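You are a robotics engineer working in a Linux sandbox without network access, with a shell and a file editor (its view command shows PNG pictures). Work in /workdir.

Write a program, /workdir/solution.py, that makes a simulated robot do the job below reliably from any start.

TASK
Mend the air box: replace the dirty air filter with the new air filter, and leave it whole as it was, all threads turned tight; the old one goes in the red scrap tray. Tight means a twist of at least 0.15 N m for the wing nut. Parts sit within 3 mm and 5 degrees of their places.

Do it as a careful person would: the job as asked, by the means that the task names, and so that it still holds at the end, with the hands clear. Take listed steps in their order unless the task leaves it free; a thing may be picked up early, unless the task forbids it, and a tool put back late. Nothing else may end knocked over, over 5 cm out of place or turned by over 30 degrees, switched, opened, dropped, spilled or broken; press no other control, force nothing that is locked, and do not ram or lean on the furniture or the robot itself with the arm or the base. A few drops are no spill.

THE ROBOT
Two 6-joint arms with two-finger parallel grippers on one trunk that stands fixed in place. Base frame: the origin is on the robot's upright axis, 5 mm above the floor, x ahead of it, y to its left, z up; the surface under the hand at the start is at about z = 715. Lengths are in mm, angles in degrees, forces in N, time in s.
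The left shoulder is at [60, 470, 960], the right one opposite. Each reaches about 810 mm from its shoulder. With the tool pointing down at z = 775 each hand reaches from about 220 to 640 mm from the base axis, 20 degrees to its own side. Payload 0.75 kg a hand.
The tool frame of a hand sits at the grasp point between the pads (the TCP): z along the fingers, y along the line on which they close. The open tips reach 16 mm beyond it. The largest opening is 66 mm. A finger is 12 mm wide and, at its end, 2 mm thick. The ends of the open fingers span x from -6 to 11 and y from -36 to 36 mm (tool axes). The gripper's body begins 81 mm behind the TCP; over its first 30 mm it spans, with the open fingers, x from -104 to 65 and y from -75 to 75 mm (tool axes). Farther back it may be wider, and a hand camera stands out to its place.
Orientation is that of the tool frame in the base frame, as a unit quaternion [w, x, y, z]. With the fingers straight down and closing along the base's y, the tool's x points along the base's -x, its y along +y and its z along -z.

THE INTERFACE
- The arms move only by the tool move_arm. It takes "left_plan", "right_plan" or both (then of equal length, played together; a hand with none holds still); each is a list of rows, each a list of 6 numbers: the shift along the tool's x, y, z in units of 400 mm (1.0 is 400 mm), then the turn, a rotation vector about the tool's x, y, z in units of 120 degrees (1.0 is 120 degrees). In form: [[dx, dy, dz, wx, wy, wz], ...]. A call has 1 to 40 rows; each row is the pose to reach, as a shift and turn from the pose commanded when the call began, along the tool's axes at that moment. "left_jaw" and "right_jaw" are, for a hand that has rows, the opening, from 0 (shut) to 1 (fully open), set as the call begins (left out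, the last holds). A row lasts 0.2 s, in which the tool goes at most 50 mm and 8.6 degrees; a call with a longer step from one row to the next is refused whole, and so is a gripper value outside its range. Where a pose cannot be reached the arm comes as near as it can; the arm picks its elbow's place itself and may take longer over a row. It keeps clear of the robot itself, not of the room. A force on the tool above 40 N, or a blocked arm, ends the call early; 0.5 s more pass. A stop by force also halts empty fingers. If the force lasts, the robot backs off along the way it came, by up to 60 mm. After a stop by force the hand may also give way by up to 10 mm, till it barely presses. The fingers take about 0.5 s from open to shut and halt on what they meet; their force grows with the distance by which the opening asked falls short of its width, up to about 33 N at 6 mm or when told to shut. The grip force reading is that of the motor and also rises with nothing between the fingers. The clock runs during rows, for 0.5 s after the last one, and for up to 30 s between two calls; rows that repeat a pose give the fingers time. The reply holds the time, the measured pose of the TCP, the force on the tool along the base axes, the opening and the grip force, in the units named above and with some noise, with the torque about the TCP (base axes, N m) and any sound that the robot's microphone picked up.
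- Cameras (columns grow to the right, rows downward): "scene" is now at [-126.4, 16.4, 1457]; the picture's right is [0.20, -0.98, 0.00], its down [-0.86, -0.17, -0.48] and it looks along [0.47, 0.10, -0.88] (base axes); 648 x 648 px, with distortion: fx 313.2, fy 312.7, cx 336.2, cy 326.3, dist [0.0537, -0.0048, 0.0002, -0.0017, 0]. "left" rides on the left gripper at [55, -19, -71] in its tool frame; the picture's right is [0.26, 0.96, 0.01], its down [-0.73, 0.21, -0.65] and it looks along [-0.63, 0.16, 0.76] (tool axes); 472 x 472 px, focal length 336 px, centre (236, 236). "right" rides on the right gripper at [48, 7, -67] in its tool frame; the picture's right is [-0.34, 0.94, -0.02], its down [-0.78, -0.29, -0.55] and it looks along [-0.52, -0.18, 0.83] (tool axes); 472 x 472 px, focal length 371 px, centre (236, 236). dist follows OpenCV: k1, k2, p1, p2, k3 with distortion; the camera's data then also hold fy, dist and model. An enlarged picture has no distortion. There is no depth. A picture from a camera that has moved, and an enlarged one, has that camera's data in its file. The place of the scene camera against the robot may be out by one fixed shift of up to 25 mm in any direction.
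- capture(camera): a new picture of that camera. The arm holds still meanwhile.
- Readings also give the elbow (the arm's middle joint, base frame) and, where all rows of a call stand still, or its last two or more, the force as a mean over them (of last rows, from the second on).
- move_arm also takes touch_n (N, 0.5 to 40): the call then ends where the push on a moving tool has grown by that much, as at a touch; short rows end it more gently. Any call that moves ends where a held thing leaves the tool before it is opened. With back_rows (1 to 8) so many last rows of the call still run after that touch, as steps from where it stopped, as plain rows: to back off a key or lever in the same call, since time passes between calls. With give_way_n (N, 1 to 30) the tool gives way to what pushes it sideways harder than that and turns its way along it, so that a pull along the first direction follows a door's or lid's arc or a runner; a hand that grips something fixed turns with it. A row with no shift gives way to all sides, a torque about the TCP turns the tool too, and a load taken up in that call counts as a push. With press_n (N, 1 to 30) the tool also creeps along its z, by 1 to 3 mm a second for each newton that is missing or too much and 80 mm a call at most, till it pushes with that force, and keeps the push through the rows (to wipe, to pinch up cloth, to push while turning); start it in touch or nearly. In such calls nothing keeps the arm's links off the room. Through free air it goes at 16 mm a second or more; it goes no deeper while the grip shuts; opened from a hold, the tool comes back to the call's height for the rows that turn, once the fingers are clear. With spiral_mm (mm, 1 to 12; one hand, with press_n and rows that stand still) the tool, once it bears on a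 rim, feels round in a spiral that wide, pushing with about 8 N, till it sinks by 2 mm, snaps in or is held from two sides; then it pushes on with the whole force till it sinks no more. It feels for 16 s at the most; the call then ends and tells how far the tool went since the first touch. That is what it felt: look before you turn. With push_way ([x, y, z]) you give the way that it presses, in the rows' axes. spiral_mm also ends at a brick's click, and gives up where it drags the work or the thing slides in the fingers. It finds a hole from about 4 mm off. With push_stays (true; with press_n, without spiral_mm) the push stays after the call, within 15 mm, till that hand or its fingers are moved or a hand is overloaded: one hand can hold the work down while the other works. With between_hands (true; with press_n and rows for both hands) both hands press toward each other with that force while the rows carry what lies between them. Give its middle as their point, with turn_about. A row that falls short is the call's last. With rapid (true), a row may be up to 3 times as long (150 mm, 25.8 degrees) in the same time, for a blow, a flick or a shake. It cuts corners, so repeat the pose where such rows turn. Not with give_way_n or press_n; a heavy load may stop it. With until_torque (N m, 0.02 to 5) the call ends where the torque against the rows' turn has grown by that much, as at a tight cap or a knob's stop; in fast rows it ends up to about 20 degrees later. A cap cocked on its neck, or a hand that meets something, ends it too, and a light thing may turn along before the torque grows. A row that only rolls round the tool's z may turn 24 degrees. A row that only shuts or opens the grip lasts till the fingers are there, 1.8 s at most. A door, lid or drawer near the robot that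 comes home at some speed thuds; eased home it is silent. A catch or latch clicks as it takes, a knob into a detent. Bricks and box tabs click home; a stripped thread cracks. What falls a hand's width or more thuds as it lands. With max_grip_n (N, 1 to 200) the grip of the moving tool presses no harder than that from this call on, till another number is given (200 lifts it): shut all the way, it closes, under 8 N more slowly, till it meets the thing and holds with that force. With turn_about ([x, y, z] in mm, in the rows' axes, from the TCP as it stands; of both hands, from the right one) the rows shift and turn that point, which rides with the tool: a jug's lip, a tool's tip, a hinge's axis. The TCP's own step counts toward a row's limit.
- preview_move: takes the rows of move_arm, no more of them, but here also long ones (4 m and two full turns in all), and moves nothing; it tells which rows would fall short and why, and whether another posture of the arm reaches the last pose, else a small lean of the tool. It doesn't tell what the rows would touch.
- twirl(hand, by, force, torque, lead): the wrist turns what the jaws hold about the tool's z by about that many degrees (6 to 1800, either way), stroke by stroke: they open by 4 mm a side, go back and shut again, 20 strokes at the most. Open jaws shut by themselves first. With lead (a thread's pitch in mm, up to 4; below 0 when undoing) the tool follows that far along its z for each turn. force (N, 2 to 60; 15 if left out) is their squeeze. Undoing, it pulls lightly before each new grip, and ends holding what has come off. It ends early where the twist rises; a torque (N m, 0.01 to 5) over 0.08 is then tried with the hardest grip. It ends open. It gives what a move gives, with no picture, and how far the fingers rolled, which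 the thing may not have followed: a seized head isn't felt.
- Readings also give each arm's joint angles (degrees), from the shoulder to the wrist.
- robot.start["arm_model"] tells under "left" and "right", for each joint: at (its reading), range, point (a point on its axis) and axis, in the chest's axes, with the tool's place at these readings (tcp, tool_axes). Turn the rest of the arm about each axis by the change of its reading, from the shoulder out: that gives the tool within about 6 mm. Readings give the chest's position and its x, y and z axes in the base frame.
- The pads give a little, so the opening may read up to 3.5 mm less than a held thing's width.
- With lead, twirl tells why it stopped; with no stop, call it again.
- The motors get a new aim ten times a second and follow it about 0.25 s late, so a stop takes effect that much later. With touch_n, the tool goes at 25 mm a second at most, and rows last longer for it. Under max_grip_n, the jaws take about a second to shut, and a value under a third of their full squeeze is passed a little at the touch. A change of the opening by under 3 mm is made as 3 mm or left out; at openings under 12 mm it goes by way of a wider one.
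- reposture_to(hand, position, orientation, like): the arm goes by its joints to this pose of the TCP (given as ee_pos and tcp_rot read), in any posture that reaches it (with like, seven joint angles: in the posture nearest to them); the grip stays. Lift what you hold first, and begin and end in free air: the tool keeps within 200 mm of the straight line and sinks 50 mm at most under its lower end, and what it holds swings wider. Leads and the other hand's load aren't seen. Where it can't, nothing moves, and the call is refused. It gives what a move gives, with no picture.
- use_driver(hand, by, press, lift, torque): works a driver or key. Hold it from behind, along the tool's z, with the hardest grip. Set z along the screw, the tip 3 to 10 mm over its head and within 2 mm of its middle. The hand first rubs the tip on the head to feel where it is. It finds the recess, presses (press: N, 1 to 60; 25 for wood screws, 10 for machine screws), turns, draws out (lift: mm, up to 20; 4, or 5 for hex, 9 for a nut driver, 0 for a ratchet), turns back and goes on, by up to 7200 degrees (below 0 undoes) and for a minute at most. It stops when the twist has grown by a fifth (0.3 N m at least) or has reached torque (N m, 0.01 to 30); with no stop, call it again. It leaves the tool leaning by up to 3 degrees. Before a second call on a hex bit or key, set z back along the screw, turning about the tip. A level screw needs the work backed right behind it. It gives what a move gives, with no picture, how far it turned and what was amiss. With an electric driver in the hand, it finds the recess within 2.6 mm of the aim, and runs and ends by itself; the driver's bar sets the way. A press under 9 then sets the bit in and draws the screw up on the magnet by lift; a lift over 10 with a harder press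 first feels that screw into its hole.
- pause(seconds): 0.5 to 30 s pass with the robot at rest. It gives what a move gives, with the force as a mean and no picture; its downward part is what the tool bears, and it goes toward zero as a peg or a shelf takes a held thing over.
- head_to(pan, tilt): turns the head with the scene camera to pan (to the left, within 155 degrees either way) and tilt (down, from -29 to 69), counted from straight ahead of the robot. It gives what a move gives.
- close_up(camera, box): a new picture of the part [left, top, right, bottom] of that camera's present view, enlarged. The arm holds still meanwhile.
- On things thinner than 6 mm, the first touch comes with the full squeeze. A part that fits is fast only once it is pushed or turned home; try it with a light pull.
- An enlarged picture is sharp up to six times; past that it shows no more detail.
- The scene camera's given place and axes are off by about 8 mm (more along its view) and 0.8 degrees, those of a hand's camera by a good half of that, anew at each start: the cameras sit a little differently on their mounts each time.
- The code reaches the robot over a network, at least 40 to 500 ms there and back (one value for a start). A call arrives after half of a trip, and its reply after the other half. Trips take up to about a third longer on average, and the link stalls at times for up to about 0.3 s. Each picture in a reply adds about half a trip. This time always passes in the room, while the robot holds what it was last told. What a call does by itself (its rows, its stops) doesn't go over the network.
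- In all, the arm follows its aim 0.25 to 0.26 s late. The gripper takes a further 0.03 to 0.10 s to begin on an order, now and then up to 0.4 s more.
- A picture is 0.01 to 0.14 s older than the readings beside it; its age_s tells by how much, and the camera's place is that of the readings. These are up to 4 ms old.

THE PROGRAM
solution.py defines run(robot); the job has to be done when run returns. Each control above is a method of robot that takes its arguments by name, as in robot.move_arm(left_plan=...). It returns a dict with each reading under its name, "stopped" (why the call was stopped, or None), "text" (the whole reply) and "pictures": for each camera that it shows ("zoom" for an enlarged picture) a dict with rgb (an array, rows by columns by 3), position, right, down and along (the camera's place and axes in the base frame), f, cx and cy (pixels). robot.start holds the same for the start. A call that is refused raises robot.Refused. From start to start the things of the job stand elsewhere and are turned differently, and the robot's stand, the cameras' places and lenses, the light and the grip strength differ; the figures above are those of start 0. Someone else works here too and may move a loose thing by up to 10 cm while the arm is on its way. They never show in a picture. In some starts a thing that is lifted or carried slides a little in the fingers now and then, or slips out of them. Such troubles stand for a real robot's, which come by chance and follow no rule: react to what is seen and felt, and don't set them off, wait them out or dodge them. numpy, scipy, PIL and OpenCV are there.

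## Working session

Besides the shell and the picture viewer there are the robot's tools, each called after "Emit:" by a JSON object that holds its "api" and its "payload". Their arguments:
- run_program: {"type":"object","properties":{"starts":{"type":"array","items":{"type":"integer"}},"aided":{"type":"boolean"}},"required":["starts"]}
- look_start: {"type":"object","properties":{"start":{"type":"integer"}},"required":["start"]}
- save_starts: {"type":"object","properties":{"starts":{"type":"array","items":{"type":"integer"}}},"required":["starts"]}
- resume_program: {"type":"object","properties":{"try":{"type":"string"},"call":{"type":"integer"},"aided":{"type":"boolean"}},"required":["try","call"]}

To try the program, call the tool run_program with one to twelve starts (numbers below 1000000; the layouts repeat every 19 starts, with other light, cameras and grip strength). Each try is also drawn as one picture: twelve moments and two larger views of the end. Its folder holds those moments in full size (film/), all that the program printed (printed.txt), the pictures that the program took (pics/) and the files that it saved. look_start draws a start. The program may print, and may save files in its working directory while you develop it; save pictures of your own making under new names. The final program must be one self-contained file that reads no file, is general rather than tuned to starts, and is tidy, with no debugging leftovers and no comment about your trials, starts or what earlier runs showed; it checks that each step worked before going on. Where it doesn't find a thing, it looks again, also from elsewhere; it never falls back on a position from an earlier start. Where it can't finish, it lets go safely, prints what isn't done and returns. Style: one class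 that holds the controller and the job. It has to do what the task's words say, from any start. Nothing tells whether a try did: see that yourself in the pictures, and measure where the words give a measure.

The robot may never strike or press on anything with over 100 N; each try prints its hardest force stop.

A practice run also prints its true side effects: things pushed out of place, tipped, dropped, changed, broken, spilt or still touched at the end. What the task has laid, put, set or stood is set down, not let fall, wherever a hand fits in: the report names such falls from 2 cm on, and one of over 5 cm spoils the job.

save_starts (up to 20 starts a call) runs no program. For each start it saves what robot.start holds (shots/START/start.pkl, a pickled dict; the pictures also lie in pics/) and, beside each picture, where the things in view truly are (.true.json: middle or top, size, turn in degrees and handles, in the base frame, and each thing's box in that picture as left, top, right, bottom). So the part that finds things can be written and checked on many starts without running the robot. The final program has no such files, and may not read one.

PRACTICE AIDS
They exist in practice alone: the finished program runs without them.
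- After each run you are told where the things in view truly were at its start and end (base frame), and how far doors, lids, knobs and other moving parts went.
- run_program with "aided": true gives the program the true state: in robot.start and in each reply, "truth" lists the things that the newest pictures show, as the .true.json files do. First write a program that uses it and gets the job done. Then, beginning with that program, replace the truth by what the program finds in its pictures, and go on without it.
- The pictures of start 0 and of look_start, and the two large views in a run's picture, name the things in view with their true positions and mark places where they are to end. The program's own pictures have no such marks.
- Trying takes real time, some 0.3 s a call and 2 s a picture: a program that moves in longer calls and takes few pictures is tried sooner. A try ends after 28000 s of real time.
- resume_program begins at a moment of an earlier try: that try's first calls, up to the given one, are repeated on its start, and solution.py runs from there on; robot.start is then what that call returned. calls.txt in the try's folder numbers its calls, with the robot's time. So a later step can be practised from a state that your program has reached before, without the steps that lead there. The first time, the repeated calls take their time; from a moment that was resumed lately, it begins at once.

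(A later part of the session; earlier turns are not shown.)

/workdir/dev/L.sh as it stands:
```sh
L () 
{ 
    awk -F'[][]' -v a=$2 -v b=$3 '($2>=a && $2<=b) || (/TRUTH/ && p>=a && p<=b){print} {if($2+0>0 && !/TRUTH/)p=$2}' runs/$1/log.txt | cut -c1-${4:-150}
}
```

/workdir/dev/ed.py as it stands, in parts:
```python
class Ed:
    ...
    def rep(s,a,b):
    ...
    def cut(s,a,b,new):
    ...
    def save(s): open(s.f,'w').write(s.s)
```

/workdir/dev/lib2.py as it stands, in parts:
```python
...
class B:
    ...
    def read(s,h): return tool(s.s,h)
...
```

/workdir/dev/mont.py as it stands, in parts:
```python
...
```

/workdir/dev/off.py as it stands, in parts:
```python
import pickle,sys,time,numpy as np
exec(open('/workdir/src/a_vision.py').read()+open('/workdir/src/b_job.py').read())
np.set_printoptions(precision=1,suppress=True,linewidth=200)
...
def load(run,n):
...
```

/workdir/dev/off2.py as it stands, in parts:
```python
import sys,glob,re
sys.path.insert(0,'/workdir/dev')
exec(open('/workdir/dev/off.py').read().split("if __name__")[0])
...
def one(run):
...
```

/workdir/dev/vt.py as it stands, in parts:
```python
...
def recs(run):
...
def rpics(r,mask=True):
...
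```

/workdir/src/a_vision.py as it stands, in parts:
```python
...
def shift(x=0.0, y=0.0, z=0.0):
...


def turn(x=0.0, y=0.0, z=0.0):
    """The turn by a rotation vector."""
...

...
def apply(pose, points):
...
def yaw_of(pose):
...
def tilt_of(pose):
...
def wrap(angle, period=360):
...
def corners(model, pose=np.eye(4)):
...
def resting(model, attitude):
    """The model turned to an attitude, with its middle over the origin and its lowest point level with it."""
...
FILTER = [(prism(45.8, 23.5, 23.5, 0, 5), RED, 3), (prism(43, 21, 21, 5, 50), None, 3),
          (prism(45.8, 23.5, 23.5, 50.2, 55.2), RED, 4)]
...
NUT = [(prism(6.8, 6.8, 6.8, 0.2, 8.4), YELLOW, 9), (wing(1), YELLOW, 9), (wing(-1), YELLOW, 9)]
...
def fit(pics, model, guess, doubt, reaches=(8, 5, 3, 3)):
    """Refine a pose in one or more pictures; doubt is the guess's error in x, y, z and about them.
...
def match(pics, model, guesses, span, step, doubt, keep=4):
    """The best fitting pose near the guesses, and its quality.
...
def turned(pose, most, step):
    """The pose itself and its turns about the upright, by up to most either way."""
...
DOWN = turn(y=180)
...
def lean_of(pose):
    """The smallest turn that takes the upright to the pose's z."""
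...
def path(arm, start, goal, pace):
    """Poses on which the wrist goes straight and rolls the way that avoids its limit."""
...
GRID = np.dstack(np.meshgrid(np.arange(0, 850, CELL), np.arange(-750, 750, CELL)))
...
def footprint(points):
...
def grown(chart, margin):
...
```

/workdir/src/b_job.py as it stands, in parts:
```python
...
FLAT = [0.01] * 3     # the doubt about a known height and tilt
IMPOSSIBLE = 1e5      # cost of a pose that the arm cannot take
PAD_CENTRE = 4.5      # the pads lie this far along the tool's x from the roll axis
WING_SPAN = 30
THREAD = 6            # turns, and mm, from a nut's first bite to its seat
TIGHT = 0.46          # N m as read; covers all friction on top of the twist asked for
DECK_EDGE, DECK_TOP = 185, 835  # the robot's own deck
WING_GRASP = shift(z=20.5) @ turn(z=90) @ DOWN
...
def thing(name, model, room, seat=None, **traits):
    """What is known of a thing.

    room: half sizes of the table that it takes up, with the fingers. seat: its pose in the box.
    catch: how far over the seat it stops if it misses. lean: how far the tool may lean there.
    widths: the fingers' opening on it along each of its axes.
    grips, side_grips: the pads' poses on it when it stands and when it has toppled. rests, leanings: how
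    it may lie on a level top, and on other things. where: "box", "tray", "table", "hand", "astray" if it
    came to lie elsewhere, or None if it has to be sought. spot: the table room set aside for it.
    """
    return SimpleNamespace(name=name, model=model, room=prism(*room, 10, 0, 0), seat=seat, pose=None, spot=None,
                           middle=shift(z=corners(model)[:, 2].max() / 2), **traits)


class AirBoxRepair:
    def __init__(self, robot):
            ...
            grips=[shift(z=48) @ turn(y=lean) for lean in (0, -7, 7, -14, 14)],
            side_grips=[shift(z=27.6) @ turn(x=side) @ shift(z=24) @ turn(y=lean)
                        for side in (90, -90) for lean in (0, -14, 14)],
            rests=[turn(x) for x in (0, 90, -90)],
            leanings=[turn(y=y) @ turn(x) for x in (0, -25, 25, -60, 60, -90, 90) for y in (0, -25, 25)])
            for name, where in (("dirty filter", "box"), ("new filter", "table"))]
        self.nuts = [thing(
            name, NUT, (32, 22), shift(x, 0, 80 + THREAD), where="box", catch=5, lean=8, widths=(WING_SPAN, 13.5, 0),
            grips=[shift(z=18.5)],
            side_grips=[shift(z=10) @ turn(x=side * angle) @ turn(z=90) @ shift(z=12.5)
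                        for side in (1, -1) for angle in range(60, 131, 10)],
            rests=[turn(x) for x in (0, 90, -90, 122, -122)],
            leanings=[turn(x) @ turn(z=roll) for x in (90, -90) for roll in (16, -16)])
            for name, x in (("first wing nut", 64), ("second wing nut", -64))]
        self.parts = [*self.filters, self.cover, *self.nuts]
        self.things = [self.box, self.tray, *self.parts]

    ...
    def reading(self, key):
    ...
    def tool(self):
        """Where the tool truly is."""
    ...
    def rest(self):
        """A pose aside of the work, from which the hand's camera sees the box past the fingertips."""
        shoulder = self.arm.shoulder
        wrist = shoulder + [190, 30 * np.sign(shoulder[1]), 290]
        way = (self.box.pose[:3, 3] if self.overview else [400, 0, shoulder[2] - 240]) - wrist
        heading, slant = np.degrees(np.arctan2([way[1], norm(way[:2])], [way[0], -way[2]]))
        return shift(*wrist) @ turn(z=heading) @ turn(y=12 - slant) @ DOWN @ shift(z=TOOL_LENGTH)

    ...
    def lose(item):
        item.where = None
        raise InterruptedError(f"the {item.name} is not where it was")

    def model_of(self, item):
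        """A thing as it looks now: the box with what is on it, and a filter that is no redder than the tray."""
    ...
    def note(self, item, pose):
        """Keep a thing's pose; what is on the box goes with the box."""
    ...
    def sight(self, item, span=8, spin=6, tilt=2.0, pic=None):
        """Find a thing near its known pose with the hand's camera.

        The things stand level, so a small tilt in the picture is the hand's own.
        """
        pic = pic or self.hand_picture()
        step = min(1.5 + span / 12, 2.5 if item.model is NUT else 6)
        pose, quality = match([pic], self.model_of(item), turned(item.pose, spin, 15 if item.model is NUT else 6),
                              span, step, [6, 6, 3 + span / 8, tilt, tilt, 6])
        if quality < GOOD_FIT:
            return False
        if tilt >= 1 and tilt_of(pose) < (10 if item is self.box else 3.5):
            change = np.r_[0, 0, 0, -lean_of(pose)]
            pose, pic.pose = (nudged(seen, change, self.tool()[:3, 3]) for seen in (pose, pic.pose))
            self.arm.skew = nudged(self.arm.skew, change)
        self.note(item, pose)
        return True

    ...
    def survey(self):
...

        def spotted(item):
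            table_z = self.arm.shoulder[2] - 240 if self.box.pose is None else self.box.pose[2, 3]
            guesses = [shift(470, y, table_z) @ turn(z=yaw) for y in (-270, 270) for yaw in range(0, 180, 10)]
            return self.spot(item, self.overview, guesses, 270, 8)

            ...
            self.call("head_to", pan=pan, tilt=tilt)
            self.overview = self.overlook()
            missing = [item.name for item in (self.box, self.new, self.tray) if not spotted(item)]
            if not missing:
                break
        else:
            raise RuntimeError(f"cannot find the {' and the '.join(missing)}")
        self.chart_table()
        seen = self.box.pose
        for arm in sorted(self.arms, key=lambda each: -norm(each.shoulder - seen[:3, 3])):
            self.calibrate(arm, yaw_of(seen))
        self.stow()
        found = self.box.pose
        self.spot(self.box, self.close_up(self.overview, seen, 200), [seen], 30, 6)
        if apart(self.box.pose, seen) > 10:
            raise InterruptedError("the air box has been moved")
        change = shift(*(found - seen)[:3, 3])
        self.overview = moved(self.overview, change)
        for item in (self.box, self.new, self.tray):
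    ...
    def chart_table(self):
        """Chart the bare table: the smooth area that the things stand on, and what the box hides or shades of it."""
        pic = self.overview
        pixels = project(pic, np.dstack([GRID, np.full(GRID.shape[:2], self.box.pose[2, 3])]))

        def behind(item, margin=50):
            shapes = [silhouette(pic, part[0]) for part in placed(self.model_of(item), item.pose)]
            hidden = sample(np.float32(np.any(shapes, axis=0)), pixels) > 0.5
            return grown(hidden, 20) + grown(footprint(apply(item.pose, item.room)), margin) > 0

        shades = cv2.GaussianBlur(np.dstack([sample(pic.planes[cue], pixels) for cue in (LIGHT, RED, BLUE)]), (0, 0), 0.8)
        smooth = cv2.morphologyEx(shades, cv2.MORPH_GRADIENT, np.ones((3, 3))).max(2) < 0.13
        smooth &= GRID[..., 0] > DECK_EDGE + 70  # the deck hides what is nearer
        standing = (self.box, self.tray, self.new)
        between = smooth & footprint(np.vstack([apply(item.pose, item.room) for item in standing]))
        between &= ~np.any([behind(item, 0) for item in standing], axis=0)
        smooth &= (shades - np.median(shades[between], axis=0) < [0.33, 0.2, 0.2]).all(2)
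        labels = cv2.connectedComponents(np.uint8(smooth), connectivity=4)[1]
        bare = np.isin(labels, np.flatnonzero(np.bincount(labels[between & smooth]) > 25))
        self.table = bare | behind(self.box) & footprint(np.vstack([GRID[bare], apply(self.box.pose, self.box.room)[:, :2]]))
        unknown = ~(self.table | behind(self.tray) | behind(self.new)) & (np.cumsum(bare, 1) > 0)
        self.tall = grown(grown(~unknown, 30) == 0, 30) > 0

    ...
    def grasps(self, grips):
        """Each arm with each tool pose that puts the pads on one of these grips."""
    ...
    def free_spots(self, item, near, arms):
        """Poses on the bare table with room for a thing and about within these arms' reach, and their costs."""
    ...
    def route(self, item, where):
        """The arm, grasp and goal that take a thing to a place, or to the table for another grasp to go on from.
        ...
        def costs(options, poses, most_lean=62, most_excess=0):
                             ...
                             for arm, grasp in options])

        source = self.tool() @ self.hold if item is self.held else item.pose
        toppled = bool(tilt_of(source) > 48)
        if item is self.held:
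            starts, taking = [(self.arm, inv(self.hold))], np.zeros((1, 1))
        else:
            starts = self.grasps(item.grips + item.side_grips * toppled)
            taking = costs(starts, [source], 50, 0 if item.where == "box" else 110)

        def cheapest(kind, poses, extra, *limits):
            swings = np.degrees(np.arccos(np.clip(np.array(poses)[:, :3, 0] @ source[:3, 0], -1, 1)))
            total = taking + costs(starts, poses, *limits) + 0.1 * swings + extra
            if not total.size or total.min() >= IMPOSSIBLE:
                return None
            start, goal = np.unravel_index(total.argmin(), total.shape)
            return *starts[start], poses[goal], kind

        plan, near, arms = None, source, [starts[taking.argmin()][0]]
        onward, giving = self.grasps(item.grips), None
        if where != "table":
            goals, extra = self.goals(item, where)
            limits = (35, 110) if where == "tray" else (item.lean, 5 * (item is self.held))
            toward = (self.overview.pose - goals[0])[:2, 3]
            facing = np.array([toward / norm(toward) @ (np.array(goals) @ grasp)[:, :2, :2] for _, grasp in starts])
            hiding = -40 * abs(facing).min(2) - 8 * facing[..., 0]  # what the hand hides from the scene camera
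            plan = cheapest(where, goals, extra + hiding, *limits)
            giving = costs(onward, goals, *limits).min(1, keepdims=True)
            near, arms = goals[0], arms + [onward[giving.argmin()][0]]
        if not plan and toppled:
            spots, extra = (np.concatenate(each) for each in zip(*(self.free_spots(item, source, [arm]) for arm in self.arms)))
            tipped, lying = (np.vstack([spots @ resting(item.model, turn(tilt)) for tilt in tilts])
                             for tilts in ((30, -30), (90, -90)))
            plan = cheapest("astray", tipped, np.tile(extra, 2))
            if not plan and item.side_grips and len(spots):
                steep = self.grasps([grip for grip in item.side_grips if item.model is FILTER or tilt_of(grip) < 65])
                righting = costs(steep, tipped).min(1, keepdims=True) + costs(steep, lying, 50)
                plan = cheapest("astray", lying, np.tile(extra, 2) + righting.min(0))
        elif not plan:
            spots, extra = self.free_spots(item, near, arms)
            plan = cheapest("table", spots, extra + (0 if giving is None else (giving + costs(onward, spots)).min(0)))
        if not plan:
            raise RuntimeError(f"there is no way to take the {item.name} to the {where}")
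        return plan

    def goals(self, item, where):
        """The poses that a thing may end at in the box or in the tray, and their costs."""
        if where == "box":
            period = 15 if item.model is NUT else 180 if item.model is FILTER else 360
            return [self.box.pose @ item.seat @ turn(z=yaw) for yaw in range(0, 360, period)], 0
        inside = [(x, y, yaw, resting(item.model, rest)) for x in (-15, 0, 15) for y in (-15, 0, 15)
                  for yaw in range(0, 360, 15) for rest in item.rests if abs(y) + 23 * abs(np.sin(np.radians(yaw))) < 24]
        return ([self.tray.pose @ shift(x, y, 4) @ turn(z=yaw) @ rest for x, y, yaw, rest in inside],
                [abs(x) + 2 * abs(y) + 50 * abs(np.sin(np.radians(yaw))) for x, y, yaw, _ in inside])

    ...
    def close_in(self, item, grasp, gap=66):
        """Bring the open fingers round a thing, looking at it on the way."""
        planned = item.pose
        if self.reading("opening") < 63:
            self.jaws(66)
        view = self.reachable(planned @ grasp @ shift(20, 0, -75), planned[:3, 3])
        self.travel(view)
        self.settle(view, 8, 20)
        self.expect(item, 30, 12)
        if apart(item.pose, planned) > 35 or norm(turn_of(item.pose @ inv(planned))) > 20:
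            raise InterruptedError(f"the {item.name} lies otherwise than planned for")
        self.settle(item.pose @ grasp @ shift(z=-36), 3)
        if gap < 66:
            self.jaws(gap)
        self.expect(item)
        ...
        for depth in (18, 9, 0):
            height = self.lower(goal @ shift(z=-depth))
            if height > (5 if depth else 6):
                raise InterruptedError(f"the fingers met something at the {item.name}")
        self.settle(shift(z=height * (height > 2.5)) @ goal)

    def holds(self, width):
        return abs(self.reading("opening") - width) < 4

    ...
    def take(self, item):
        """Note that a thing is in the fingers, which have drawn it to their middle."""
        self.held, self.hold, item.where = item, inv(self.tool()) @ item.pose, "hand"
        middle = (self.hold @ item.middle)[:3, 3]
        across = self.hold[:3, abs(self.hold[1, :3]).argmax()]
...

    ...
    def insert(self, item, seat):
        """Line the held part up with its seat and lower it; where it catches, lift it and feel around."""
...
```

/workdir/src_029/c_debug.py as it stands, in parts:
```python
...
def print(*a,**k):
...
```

View /tmp/a.png

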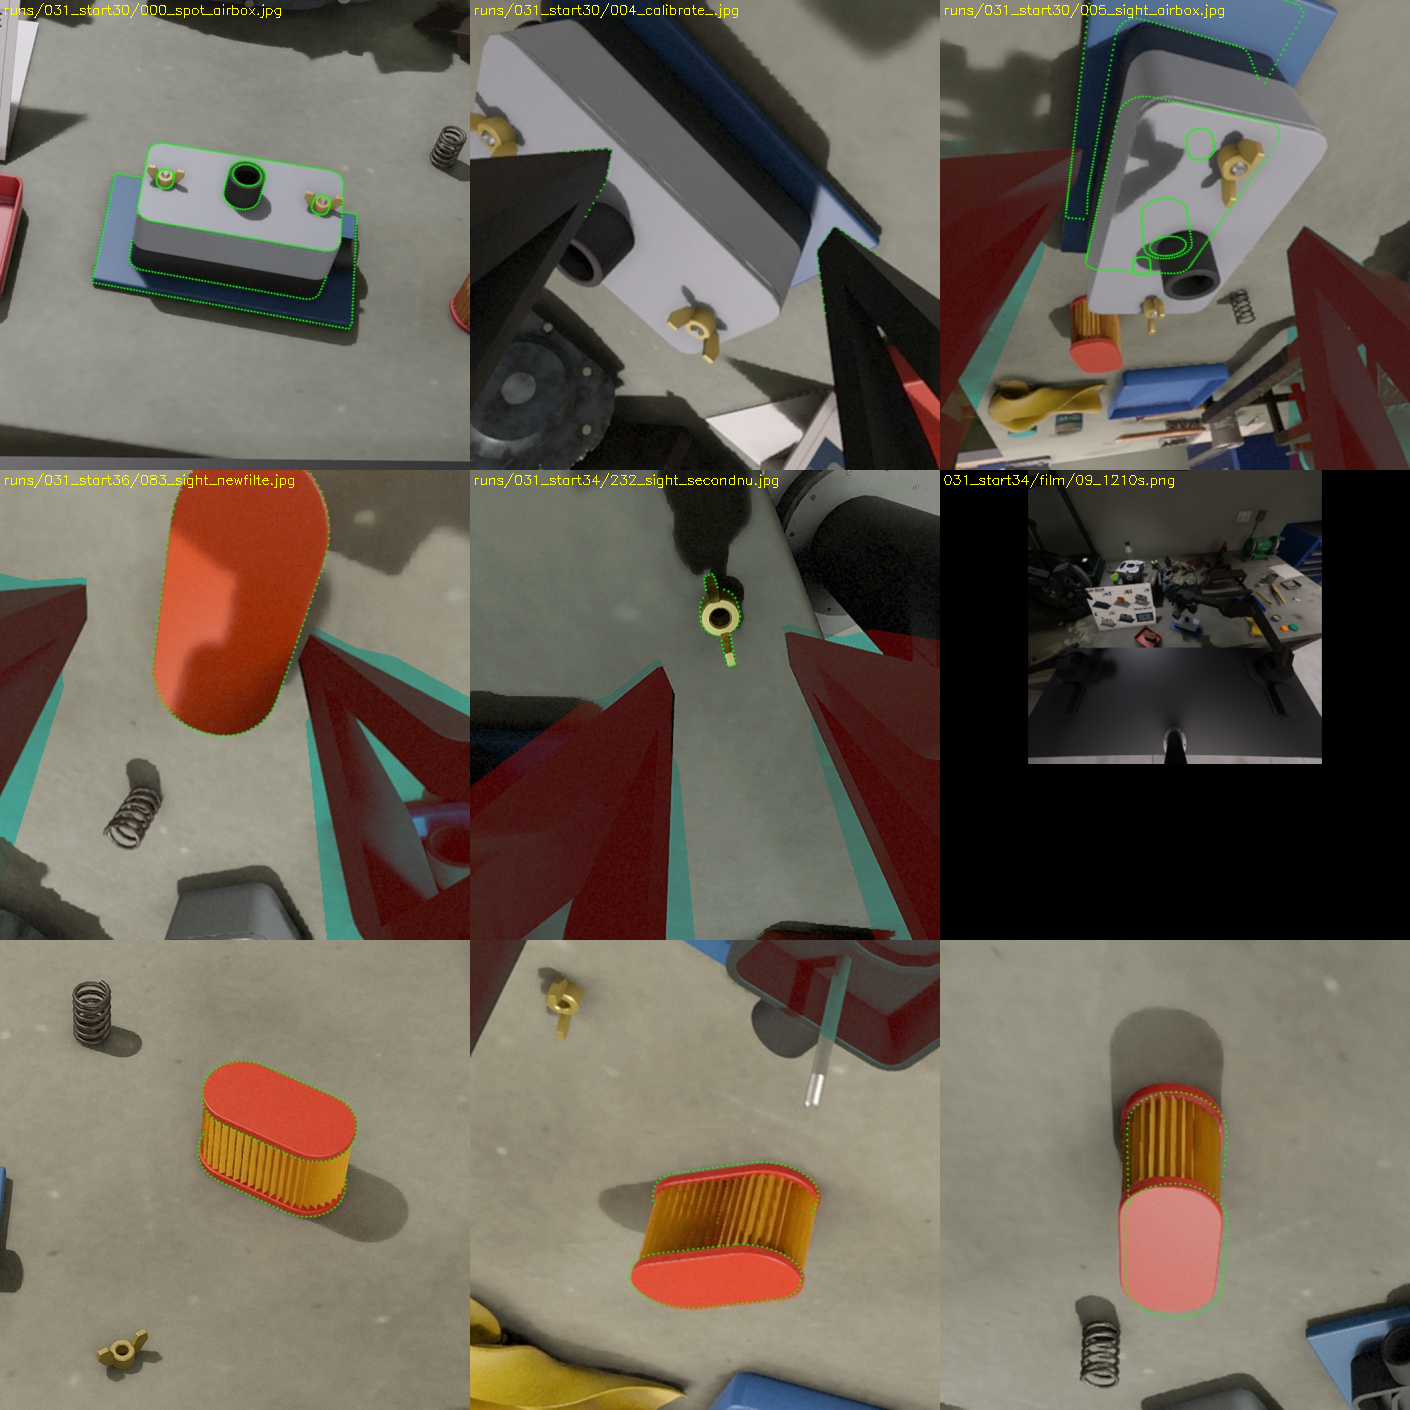

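```bash
cd /workdir && for d in runs/0{27,29,30,31}_*; do grep -m1 'sight_airbox' $d/log.txt | sed -e 's/.* q \([0-9.]*\) .*chg \[\([^ ]*\) \([^ ]*\) \([^ ]*\) .*/\1:\2,\3,\4/'; done | tr '\n' ' '; echo; . dev/L.sh; L 031_start42 430 560 200 | grep -v 'registered\|wfit\|watch\|TRUTH\|TEXT' | head -50;  L 031_start42 430 560 700 | grep -o "('new air[^)]*)"
```

```text
0.94:6.3,4.7,-2.6 0.90:-4.6,6,10.9 0.93:8.8,-26.2,-0.9 0.92:8.2,6.2,6.1 0.94:-11.6,-20,-1 0.93:12,10.8,-12.9 0.93:-0.7,-12,-12 0.96:28.6,-22.4,0.9 0.92:12.6,19.2,-2.2 0.86:-15.9,10,0.3 0.94:6.6,5,-2.7 0.86:-7.8,-19.6,-4.4 0.96:14.6,11.3,-15.7 0.84:33.2,-22.8,-4.6 0.81:15.8,19.5,-6.4 0.83:-19.9,8.4,3.9 0.86:-17.5,10.4,-4.7 0.92:30.9,-1.6,-5.9 0.79:3.8,17.7,16.5 0.90:-10.1,-5.3,-0.2 0.96:-12,-14.6,11.2 0.80:-4,9.6,-0.8 0.87:-16.7,-2.2,1.3 0.93:1.1,-6.2,-2.5 0.93:-4.6,-14.7,3.5 0.81:-11.5,-11.1,-1.2 0.96:9.9,-2.7,-6.3 0.88:-8.7,-11.5,8.3 0.96:17.8,13.3,-7 0.81:-11.1,-10.2,-3.2 0.31:-10,-9.7,-2.6 0.88:-6.8,-3.9,-7.8 0.88:10.7,-1.5,-11.9 0.84:5.6,3.3,-3.5 0.85:-13.3,20.3,4.6 0.93:-9,17.4,2.5 0.88:28,-15.1,3.7 0.97:-20.5,-10.8,13.1 0.89:8.5,-8.8,-7 0.82:-5.7,-15.8,-6.2 
[431]   #85 sight_newfilte r q 0.91 [415.6 -230.3 720.2 9.3 1.4] chg [1.6 0 -0.6 0.6 -1.3 0.3] 
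[439]   grip 46.0 30.9 [418.8 -230.2 769.1]
[440] insert new filter right t 634.9
[441] !! transfer InterruptedError('the new filter slipped out of the fingers') 
[441] PRINT Starting over, as the new filter slipped out of the fingers.
[442] PRINT Starting over, as the arm was stopped: stopped in row 1 (right hand): the held thing left the tool; the commanded pose is now the measured one.
[445] find new filter right t 645.2
[458]   #92 seek_newfilte slr q 0.06 [419.3 -233.2 857 8.9 5.3] chg [3.9 -1.6 2.5 -0.8 -4.8 -0.4] 
[464]   #93 seek_newfilte slr q 0.21 [323.3 -130 746.7 -27 89.4] chg [-1.6 0 0.3 3.8 6.2 -0.3] 
[467]   #94 seek_newfilte slr q 0.24 [390.2 -94 718.4 59.6 28.2] chg [-16.6 9.7 -28.1 32.9 62.9 -17.4] 
[470]   #95 seek_newfilte slr q 0.22 [364.5 -98.5 725.9 67.5 4.7] chg [-2.7 6.8 3 4.2 2.1 -1.7] 
[473]   #96 seek_newfilte slr q 0.25 [356.3 -86.1 719.2 -20.9 6.5] chg [14.1 45.9 -27.2 91.3 -25.8 -8.3] 
[479]   #97 seek_newfilte slr q 0.16 [341.6 -150.6 832.4 -10.9 61.5] chg [-2 2.2 -0.9 -1.6 -5.2 4] 
[482]   #98 seek_newfilte slr q 0.18 [338.2 -142.9 829.1 -18.2 59.9] chg [-17.1 -0.7 5.8 3 14.8 -3.3] 
[485]   #99 seek_newfilte slr q 0.09 [377.7 -160.9 821.4 -25.1 55.6] chg [-0.3 1.1 -1.8 -4.3 1.3 1.5] 
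[488]   #100 seek_newfilte slr q 0.18 [336.4 -149.2 833.9 -10.9 61.6] chg [-36.8 22.4 0.7 27.6 37.8 49] 
[494]   #101 seek_newfilte slr q 0.75 [353.5 -65.5 729.2 -28.4 7.9] chg [-1.7 3.9 6.3 7.6 2.2 -1.9] 
[494]   find astray [-83.4 -82.4 -7.7 -49.4 7.9] true [-83.3 -85.7 -8 -48 10]
[494] transfer new filter box right t 651.8
[500]   route new filter right lean 14 [401.8 41.4 736.9 21 0] box
[501] close_in new filter 66 right t 721.0
[503]   #108 sight_newfilte r q 0.94 [345.7 -73.4 726.7 -29.6 9.9] chg [-7.9 -7.9 -2.5 0.7 3.4 -1.1] 
[505]   #109 sight_newfilte r q 0.85 [348.7 -72.8 727.2 -29.6 8.9] chg [3.1 0.6 0.5 -0.9 -0.4 0] 
[513]   grip 46.0 30.8 [356.6 -81.9 774.4]
[514] insert new filter right t 740.1
[515] !! transfer InterruptedError('the new filter slipped out of the fingers') 
[515] PRINT Starting over, as the new filter slipped out of the fingers.
[518] find new filter right t 746.5
[531]   #116 seek_newfilte slr q 0.03 [348.3 -69.4 786.7 -31.3 6.5] chg [-0.7 3.3 0.5 -1.8 -1.9 -1.5] 
[537]   #117 seek_newfilte slr q 0.81 [328.9 -101.4 746.7 -37.6 89.1] chg [-4.8 2.3 0.2 -1 0.3 4.1] 
[537]   find astray [-119.2 -107.2 9.7 -58.6 89.1] true [-141.9 -120.8 -18 -58 90]
[537] transfer new filter box right t 753.0
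[543]   route new filter right lean 90 [546.7 -136.4 734.7 75 30] astray
[544] close_in new filter 66 right t 774.3
[546]   #124 sight_newfilte r q 0.71 [322.8 -105.4 745.6 -39.2 89.5] chg [-6.1 -4 -1 1 0.6 -1.6] 
[548]   #125 sight_newfilte r q 0.68 [325.8 -105.4 745.6 -39.7 88.7] chg [3.1 0 0 -0.2 1.1 -0.5] 
[556]   grip 55.0 30.2 [312.8 -129.5 770.1]
[557] set_down new filter astray right t 793.2
('new air filter', [354.0, -72.0, 755.0], -28.0, 10)
('new air filter', [311.0, -125.0, 745.0], -38.0, 90)
```

```bash
cd /workdir && cat > /tmp/e.py <<'EOF'
import sys; sys.path.insert(0,'/workdir/dev')
from ed import Ed
e=Ed('b_job.py')
e.rep('''        pose, quality = match([pic], self.model_of(item), turned(item.pose, spin, 15 if item.model is NUT else 6),
                              span, step, [6, 6, 3 + span / 8, tilt, tilt, 6])
''','''        rises = (0, -18, 18) if item is self.box and span > 40 else (0,)
        guesses = [shift(z=rise) @ pose for rise in rises for pose in turned(item.pose, spin, 15 if item.model is NUT else 6)]
        pose, quality = match([pic], self.model_of(item), guesses, span, step, [6, 6, 3 + span / 8, tilt, tilt, 6])
''')
e.rep('''        def spotted(item):
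            table_z = self.arm.shoulder[2] - 240 if self.box.pose is None else self.box.pose[2, 3]
''','''        def spotted(item):
            table_z = ROUGH_TABLE if self.box.pose is None else self.box.pose[2, 3]
''')
e.rep('''[400, 0, shoulder[2] - 240])''','''[400, 0, ROUGH_TABLE])''')
e.rep('''        seen = self.box.pose
        for arm in sorted(''','''        seen = self.box.pose
        self.note(self.box, shift(z=max(ROUGH_TABLE - seen[2, 3], 0)) @ seen)  # too high is safe, too low is not
        for arm in sorted(''')
e.rep('''DECK_EDGE, DECK_TOP''','''ROUGH_TABLE = 720     # the height at which the search begins
DECK_EDGE, DECK_TOP''') if False else None
e.rep('''DECK_EDGE, DECK_TOP = 185''','''ROUGH_TABLE = 720     # the height at which the search begins
DECK_EDGE, DECK_TOP = 185''')
e.rep('''IMPOSSIBLE = 1e5      # cost of a pose that the arm cannot take
''','''IMPOSSIBLE = 1e5      # cost of a pose that the arm cannot take
DETOUR = 300          # cost of putting a thing down on its way
''')
e.rep('''        self.table = bare | behind(self.box) & footprint(np.vstack([GRID[bare], apply(self.box.pose, self.box.room)[:, :2]]))
''','''        hull = footprint(np.vstack([GRID[bare], *(apply(item.pose, item.room)[:, :2] for item in (self.box, self.new))]))
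        self.table = bare | hull & (behind(self.box) | (grown(footprint(apply(self.new.pose, self.new.room)), 25) > 0))
''')
e.cut('''        def cheapest(kind''','''    def goals(self''','''        def cheapest(kind, poses, extra, *limits):
            swings = np.degrees(np.arccos(np.clip(np.array(poses)[:, :3, 0] @ source[:3, 0], -1, 1)))
            total = taking + costs(starts, poses, *limits) + 0.1 * swings + extra
            if not total.size or total.min() >= cost:
                return plan, cost
            start, goal = np.unravel_index(total.argmin(), total.shape)
            return (*starts[start], poses[goal], kind), total.min()

        plan, cost, near, arms = None, IMPOSSIBLE, source, [starts[taking.argmin()][0]]
        onward, giving = self.grasps(item.grips), None
        if where != "table":
            goals, extra = self.goals(item, where)
            limits = (35, 110) if where == "tray" else (item.lean, 5 * (item is self.held))
            toward = (self.overview.pose - goals[0])[:2, 3]
            facing = np.array([toward / norm(toward) @ (np.array(goals) @ grasp)[:, :2, :2] for _, grasp in starts])
            hiding = 40 - 40 * abs(facing).min(2) - 8 * facing[..., 0]  # what the hand hides from the scene camera
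            plan, cost = cheapest(where, goals, extra + hiding, *limits)
            giving = costs(onward, goals, *limits).min(1, keepdims=True) + DETOUR
            near, arms = goals[0], arms + [onward[giving.argmin()][0]]
        if not plan and toppled:
            spots, extra = (np.concatenate(each) for each in zip(*(self.free_spots(item, source, [arm]) for arm in self.arms)))
            tipped, lying = (np.vstack([spots @ resting(item.model, turn(tilt)) for tilt in tilts])
                             for tilts in ((30, -30), (90, -90)))
            plan, cost = cheapest("astray", tipped, np.tile(extra, 2))
            if not plan and item.side_grips and len(spots):
                steep = self.grasps([grip for grip in item.side_grips if item.model is FILTER or tilt_of(grip) < 65])
                righting = costs(steep, tipped).min(1, keepdims=True) + costs(steep, lying, 50)
                plan, cost = cheapest("astray", lying, np.tile(extra, 2) + righting.min(0))
        elif cost > DETOUR and not toppled:
            spots, extra = self.free_spots(item, near, arms)
            plan, cost = cheapest("table", spots, extra + (0 if giving is None else (giving + costs(onward, spots)).min(0)))
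        if not plan:
            raise RuntimeError(f"there is no way to take the {item.name} to the {where}")
        return plan

''')
e.rep('''            taking = costs(starts, [source], 50, 0 if item.where == "box" else 110)
''','''            taking = costs(starts, [source], 50, 0 if item.where == "box" else 110)
            taking += [[2 * DETOUR * sum(np.allclose(grasp, other) for other in item.failed)] for _, grasp in starts]
''')
e.rep('''            if height > (5 if depth else 6):
''','''            if height > (5 if depth else 6):
                item.failed.append(grasp)
''')
e.rep('''            item.where = None
            raise InterruptedError(f"the fingers missed''','''            item.where = None
            item.failed.append(grasp)
            raise InterruptedError(f"the fingers missed''')
e.rep('''        self.held, self.hold, item.where = item, inv(self.tool()) @ item.pose, "hand"
''','''        self.held, self.hold, item.where, item.failed = item, inv(self.tool()) @ item.pose, "hand", []
''')
e.rep('''spot: the table room set aside for it.
''','''spot: the table room set aside for it.
    failed: the grasps that did not work on it where it lies.
''')
e.rep('''pose=None, spot=None,
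                           middle''','''pose=None, spot=None,
                           failed=[], middle''')
e.rep('''            grips=[shift(z=18.5)],
''','''            grips=[shift(z=4) @ turn(x, y) @ shift(z=14.5) for x, y in ((0, 0), (0, -16), (0, 16), (-15, 0), (15, 0))],
''')
e.rep('''        return abs(self.reading("opening") - width) < 4''','''        return abs(self.reading("opening") - width) < max(4, width / 6)''')
e.save()
EOF
python3 /tmp/e.py && ./mk.sh && timeout 550 python3 dev/off2.py 030 031 2>&1 | sed 's/filter //g; s/  */ /g' | tail -24; cat > /tmp/t.py <<'EOF'
exec(open('/workdir/dev/off.py').read().split("if __name__")[0])
s=load('031_start34',830); n=s.nuts[1]; n.pose=shift(240,-210,715)@turn(z=-94); n.where='astray'
for k in range(5):
    a,g,goal,kind=s.route(n,'box'); print(a.name,lean_of(n.pose@g@DOWN),yaw_of(n.pose@g),kind); n.failed.append(g)
EOF
python3 /tmp/t.py
```

```text
right [ 0. -0.  0.] -94.00000000000001 box
right [-0.  0.  0.] 86.0 box
right [ 1. 15. -0.] 86.0 table
right [16.  -1.1  0. ] -94.00000000000001 table
right [ 1. 15. -0.] -94.00000000000001 table
```

```bash
cd /workdir && cat > dev/sk.py <<'EOF'
import sys; sys.path.insert(0,'/workdir/dev')
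from vt import *
import os
np.set_printoptions(precision=2)
NAME={'seek_cover':'cover','seek_newfilte':'new air','seek_dirtyfil':'dirty','seek_firstnut':'nut','seek_secondnu':'nut'}
for d in sorted(glob.glob('/workdir/runs/03[01]_*')):
    run=d.split('/')[-1]; out=[]
    for r in recs(run):
        if r['tag'] not in NAME or r['q']<.25 or r['q']>.78: continue
        pics=rpics(r); m=NUT if 'nu' in r['tag'][-3:] else r['model']
        q=[fit([p],m,r['T'],[2]*6,(12,8,5,3))[1] for p in pics]
        tr=r['truth']; b=[t for t in tr if t['name']=='black air box']; c=[t for t in tr if NAME[r['tag']] in t['name']]
        mid=apply(r['T'],[0,0,corners(m)[:,2].max()/2])
        e=min([(norm(mid-t['centre']),abs(wrap(t['tilt']-tilt_of(r['T']),180))) for t in c]) if c else (99,99)
        out.append('%s%d %.2f %s e%.0f/%.0f'%(r['tag'][5:8],r['n'],r['q'],np.array(q),*e))
    if out: print(run,' | '.join(out))
EOF
python3 dev/sk.py
```

```text
030_start21 new114 0.73 [0.82 0.82 0.84] e7/1
030_start26 dir101 0.43 [0.59 0.61 0.37] e5/6 | dir102 0.67 [0.96 0.7  0.92] e2/3 | new147 0.77 [0.69 0.97 0.94] e3/1 | cov180 0.71 [0.94 0.91 0.93] e3/1
030_start28 new124 0.73 [0.75 0.73 0.77] e5/1
030_start37 cov156 0.69 [0.96 0.93 0.92] e2/1
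031_start19 dir73 0.74 [0.96 0.25 0.92] e11/1 | cov148 0.64 [0.96 0.87 0.91] e11/0 | cov153 0.64 [0.96 0.88 0.92] e10/0 | cov154 0.59 [0.96 0.88 0.92] e10/1 | cov155 0.60 [0.96 0.88 0.92] e10/1 | cov156 0.59 [0.96 0.87 0.93] e10/1
031_start33 cov148 0.52 [0.21 0.9  0.92] e9/1 | cov153 0.53 [0.23 0.91 0.91] e11/1 | cov154 0.53 [0.22 0.91 0.92] e11/1 | cov155 0.57 [0.24 0.91 0.92] e11/1 | cov156 0.55 [0.21 0.91 0.91] e11/1
031_start34 dir81 0.75 [0.83 0.76 0.83] e1/2
031_start36 new90 0.61 [0.97 0.97 0.97] e7/0 | new91 0.60 [0.97 0.98 0.92] e5/2 | new92 0.61 [0.96 0.98 0.87] e5/2 | new93 0.62 [0.97 0.98 0.96] e5/2 | new94 0.62 [0.97 0.97 0.9 ] e5/2 | new95 0.60 [0.97 0.98 0.89] e5/2 | new96 0.60 [0.96 0.97 0.94] e5/2 | new97 0.61 [0.96 0.97 0.87] e5/2 | new98 0.63 [0.97 0.97 0.92] e5/2 | new99 0.61 [0.97 0.98 0.91] e5/2 | new100 0.61 [0.96 0.97 0.83] e5/2 | new101 0.61 [0.97 0.98 0.92] e5/2 | new102 0.61 [0.97 0.98 0.89] e5/2 | new117 0.61 [0.97 0.98 0.96] e9/0 | new118 0.59 [0.97 0.98 0.96] e5/2 | new119 0.61 [0.97 0.98 0.95] e5/2 | new120 0.59 [0.97 0.98 0.94] e5/2 | new121 0.59 [0.97 0.98 0.86] e5/2 | new122 0.60 [0.97 0.98 0.96] e5/2 | new123 0.61 [0.97 0.98 0.96] e5/2 | new124 0.59 [0.97 0.98 0.95] e6/2 | new125 0.58 [0.97 0.98 0.94] e5/2 | new126 0.61 [0.97 0.98 0.95] e5/2 | new127 0.61 [0.97 0.98 0.88] e5/2 | new128 0.59 [0.97 0.98 0.94] e5/2 | new129 0.62 [0.97 0.98 0.81] e5/2
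031_start39 dir75 0.77 [0.97 0.93 0.89] e11/1
031_start41 cov169 0.66 [0.95 0.91 0.92] e3/0
031_start42 new96 0.25 [0.07 0.82 0.02] e19/3 | new101 0.75 [0.94 0.97 0.95] e3/2
031_start56 cov161 0.67 [0.96 0.89 0.9 ] e3/1
```

```bash
cd /workdir && python3 -c "
import cv2,numpy as np,glob
fs=[glob.glob('runs/031_start33/148_*')[0],glob.glob('runs/031_start19/148_*')[0]]
cv2.imwrite('/tmp/a.png',cv2.resize(np.vstack([cv2.imread(f) for f in fs]),None,fx=.7,fy=.7,interpolation=cv2.INTER_AREA))"; grep '#14[2-8] ' runs/031_start33/log.txt | cut -c1-150; grep '  find' runs/031_start{33,19}/log.txt | cut -c1-150; cat > /tmp/t.py <<'EOF'
exec(open('/workdir/dev/off2.py').read().split("if __name__=='__main__':\n    runs")[0])
import cProfile
t=time.time(); print(one('031_start36')); print(time.time()-t)
EOF
timeout 200 python3 /tmp/t.py; uptime
```

```text
[582]   #142 registered_ s q 0.67 [274.7 -21.8 712.5 88.2 0.9] chg [-12.4 0.1 -1.9 -0.9 0.2 1.4] 
[583]   #143 registered_ s q 0.46 [273.5 -21.3 715.3 87.3 0.4] chg [-0.2 0.5 0.8 -0.3 0.2 -0.9] 
[584]   #144 registered_ l q 0.75 [286.9 -21.6 714.6 86.7 0.2] chg [13 -0.3 0.2 0.2 0.1 -0.7] 
[585]   #145 registered_ l q 0.73 [273.8 -20.8 715.2 85.7 0.4] chg [-0.2 0.5 0.7 0.1 0.3 -1.6] 
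[586]   #146 registered_ r q 0.68 [268.9 -5.3 726.8 88.2 2.3] chg [-5.1 16 12.3 0.5 2.3 0.9] 
[587]   #147 registered_ r q 0.64 [274.7 -17.5 711.3 87.5 2] chg [0.8 3.8 -3.1 -1.4 1.4 0.1] 
[590]   #148 seek_cover slr q 0.52 [274.6 -18.5 752.1 87.5 1.2] chg [-13 3.7 -4.5 0.5 -0.3 1.2] 
runs/031_start33/log.txt:[424]   find tray [240.4 2.1 -9.2 28.7 0.4] true [240.2 2.6 -10 29 0]
runs/031_start33/log.txt:[511]   find box [0.4 -0.3 0.5 0.8 0.6] true [0.9 1.1 0 1 0]
runs/031_start33/log.txt:[635]   find box [-0.1 0.2 -1.5 -0.2 1.1] true [0.9 1.1 -0.4 0 0]
runs/031_start33/log.txt:[822]   find box [-0.2 -0.2 -5.4 32.1 0.5] true [0.1 0.4 -5.9 32 0]
runs/031_start33/log.txt:[1017]   find box [-0.5 -0.5 -5.6 90.8 0.4] true [-0.1 -0.4 -5.9 -89 0]
runs/031_start19/log.txt:[417]   find tray [221.4 250.2 -9.6 51.3 0.8] true [219 247 -9 51 0]
runs/031_start19/log.txt:[512]   find box [1 -0.7 0.5 1.3 0.9] true [0 0 1 1 0]
runs/031_start19/log.txt:[635]   find box [-1.9 -1.6 2.1 0.1 0.5] true [-1.4 -0.1 0.6 0 0]
runs/031_start19/log.txt:[824]   find box [0.6 -0.4 -5.5 -177.6 0.7] true [-0.1 -0.1 -5.9 2 0]
runs/031_start19/log.txt:[1013]   find box [0 -0.2 -5.1 -54.9 0.8] true [0.1 0.1 -4.9 -55 0]
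031_start36 drag [0. 0.]
    dirty filter left tray lean 0 0;    new filter right table lean 0 0;    new filter left box lean 0 0;
0.6427488327026367
 11:08:12 up 11:02,  0 users,  load average: 0.40, 0.63, 2.04
```

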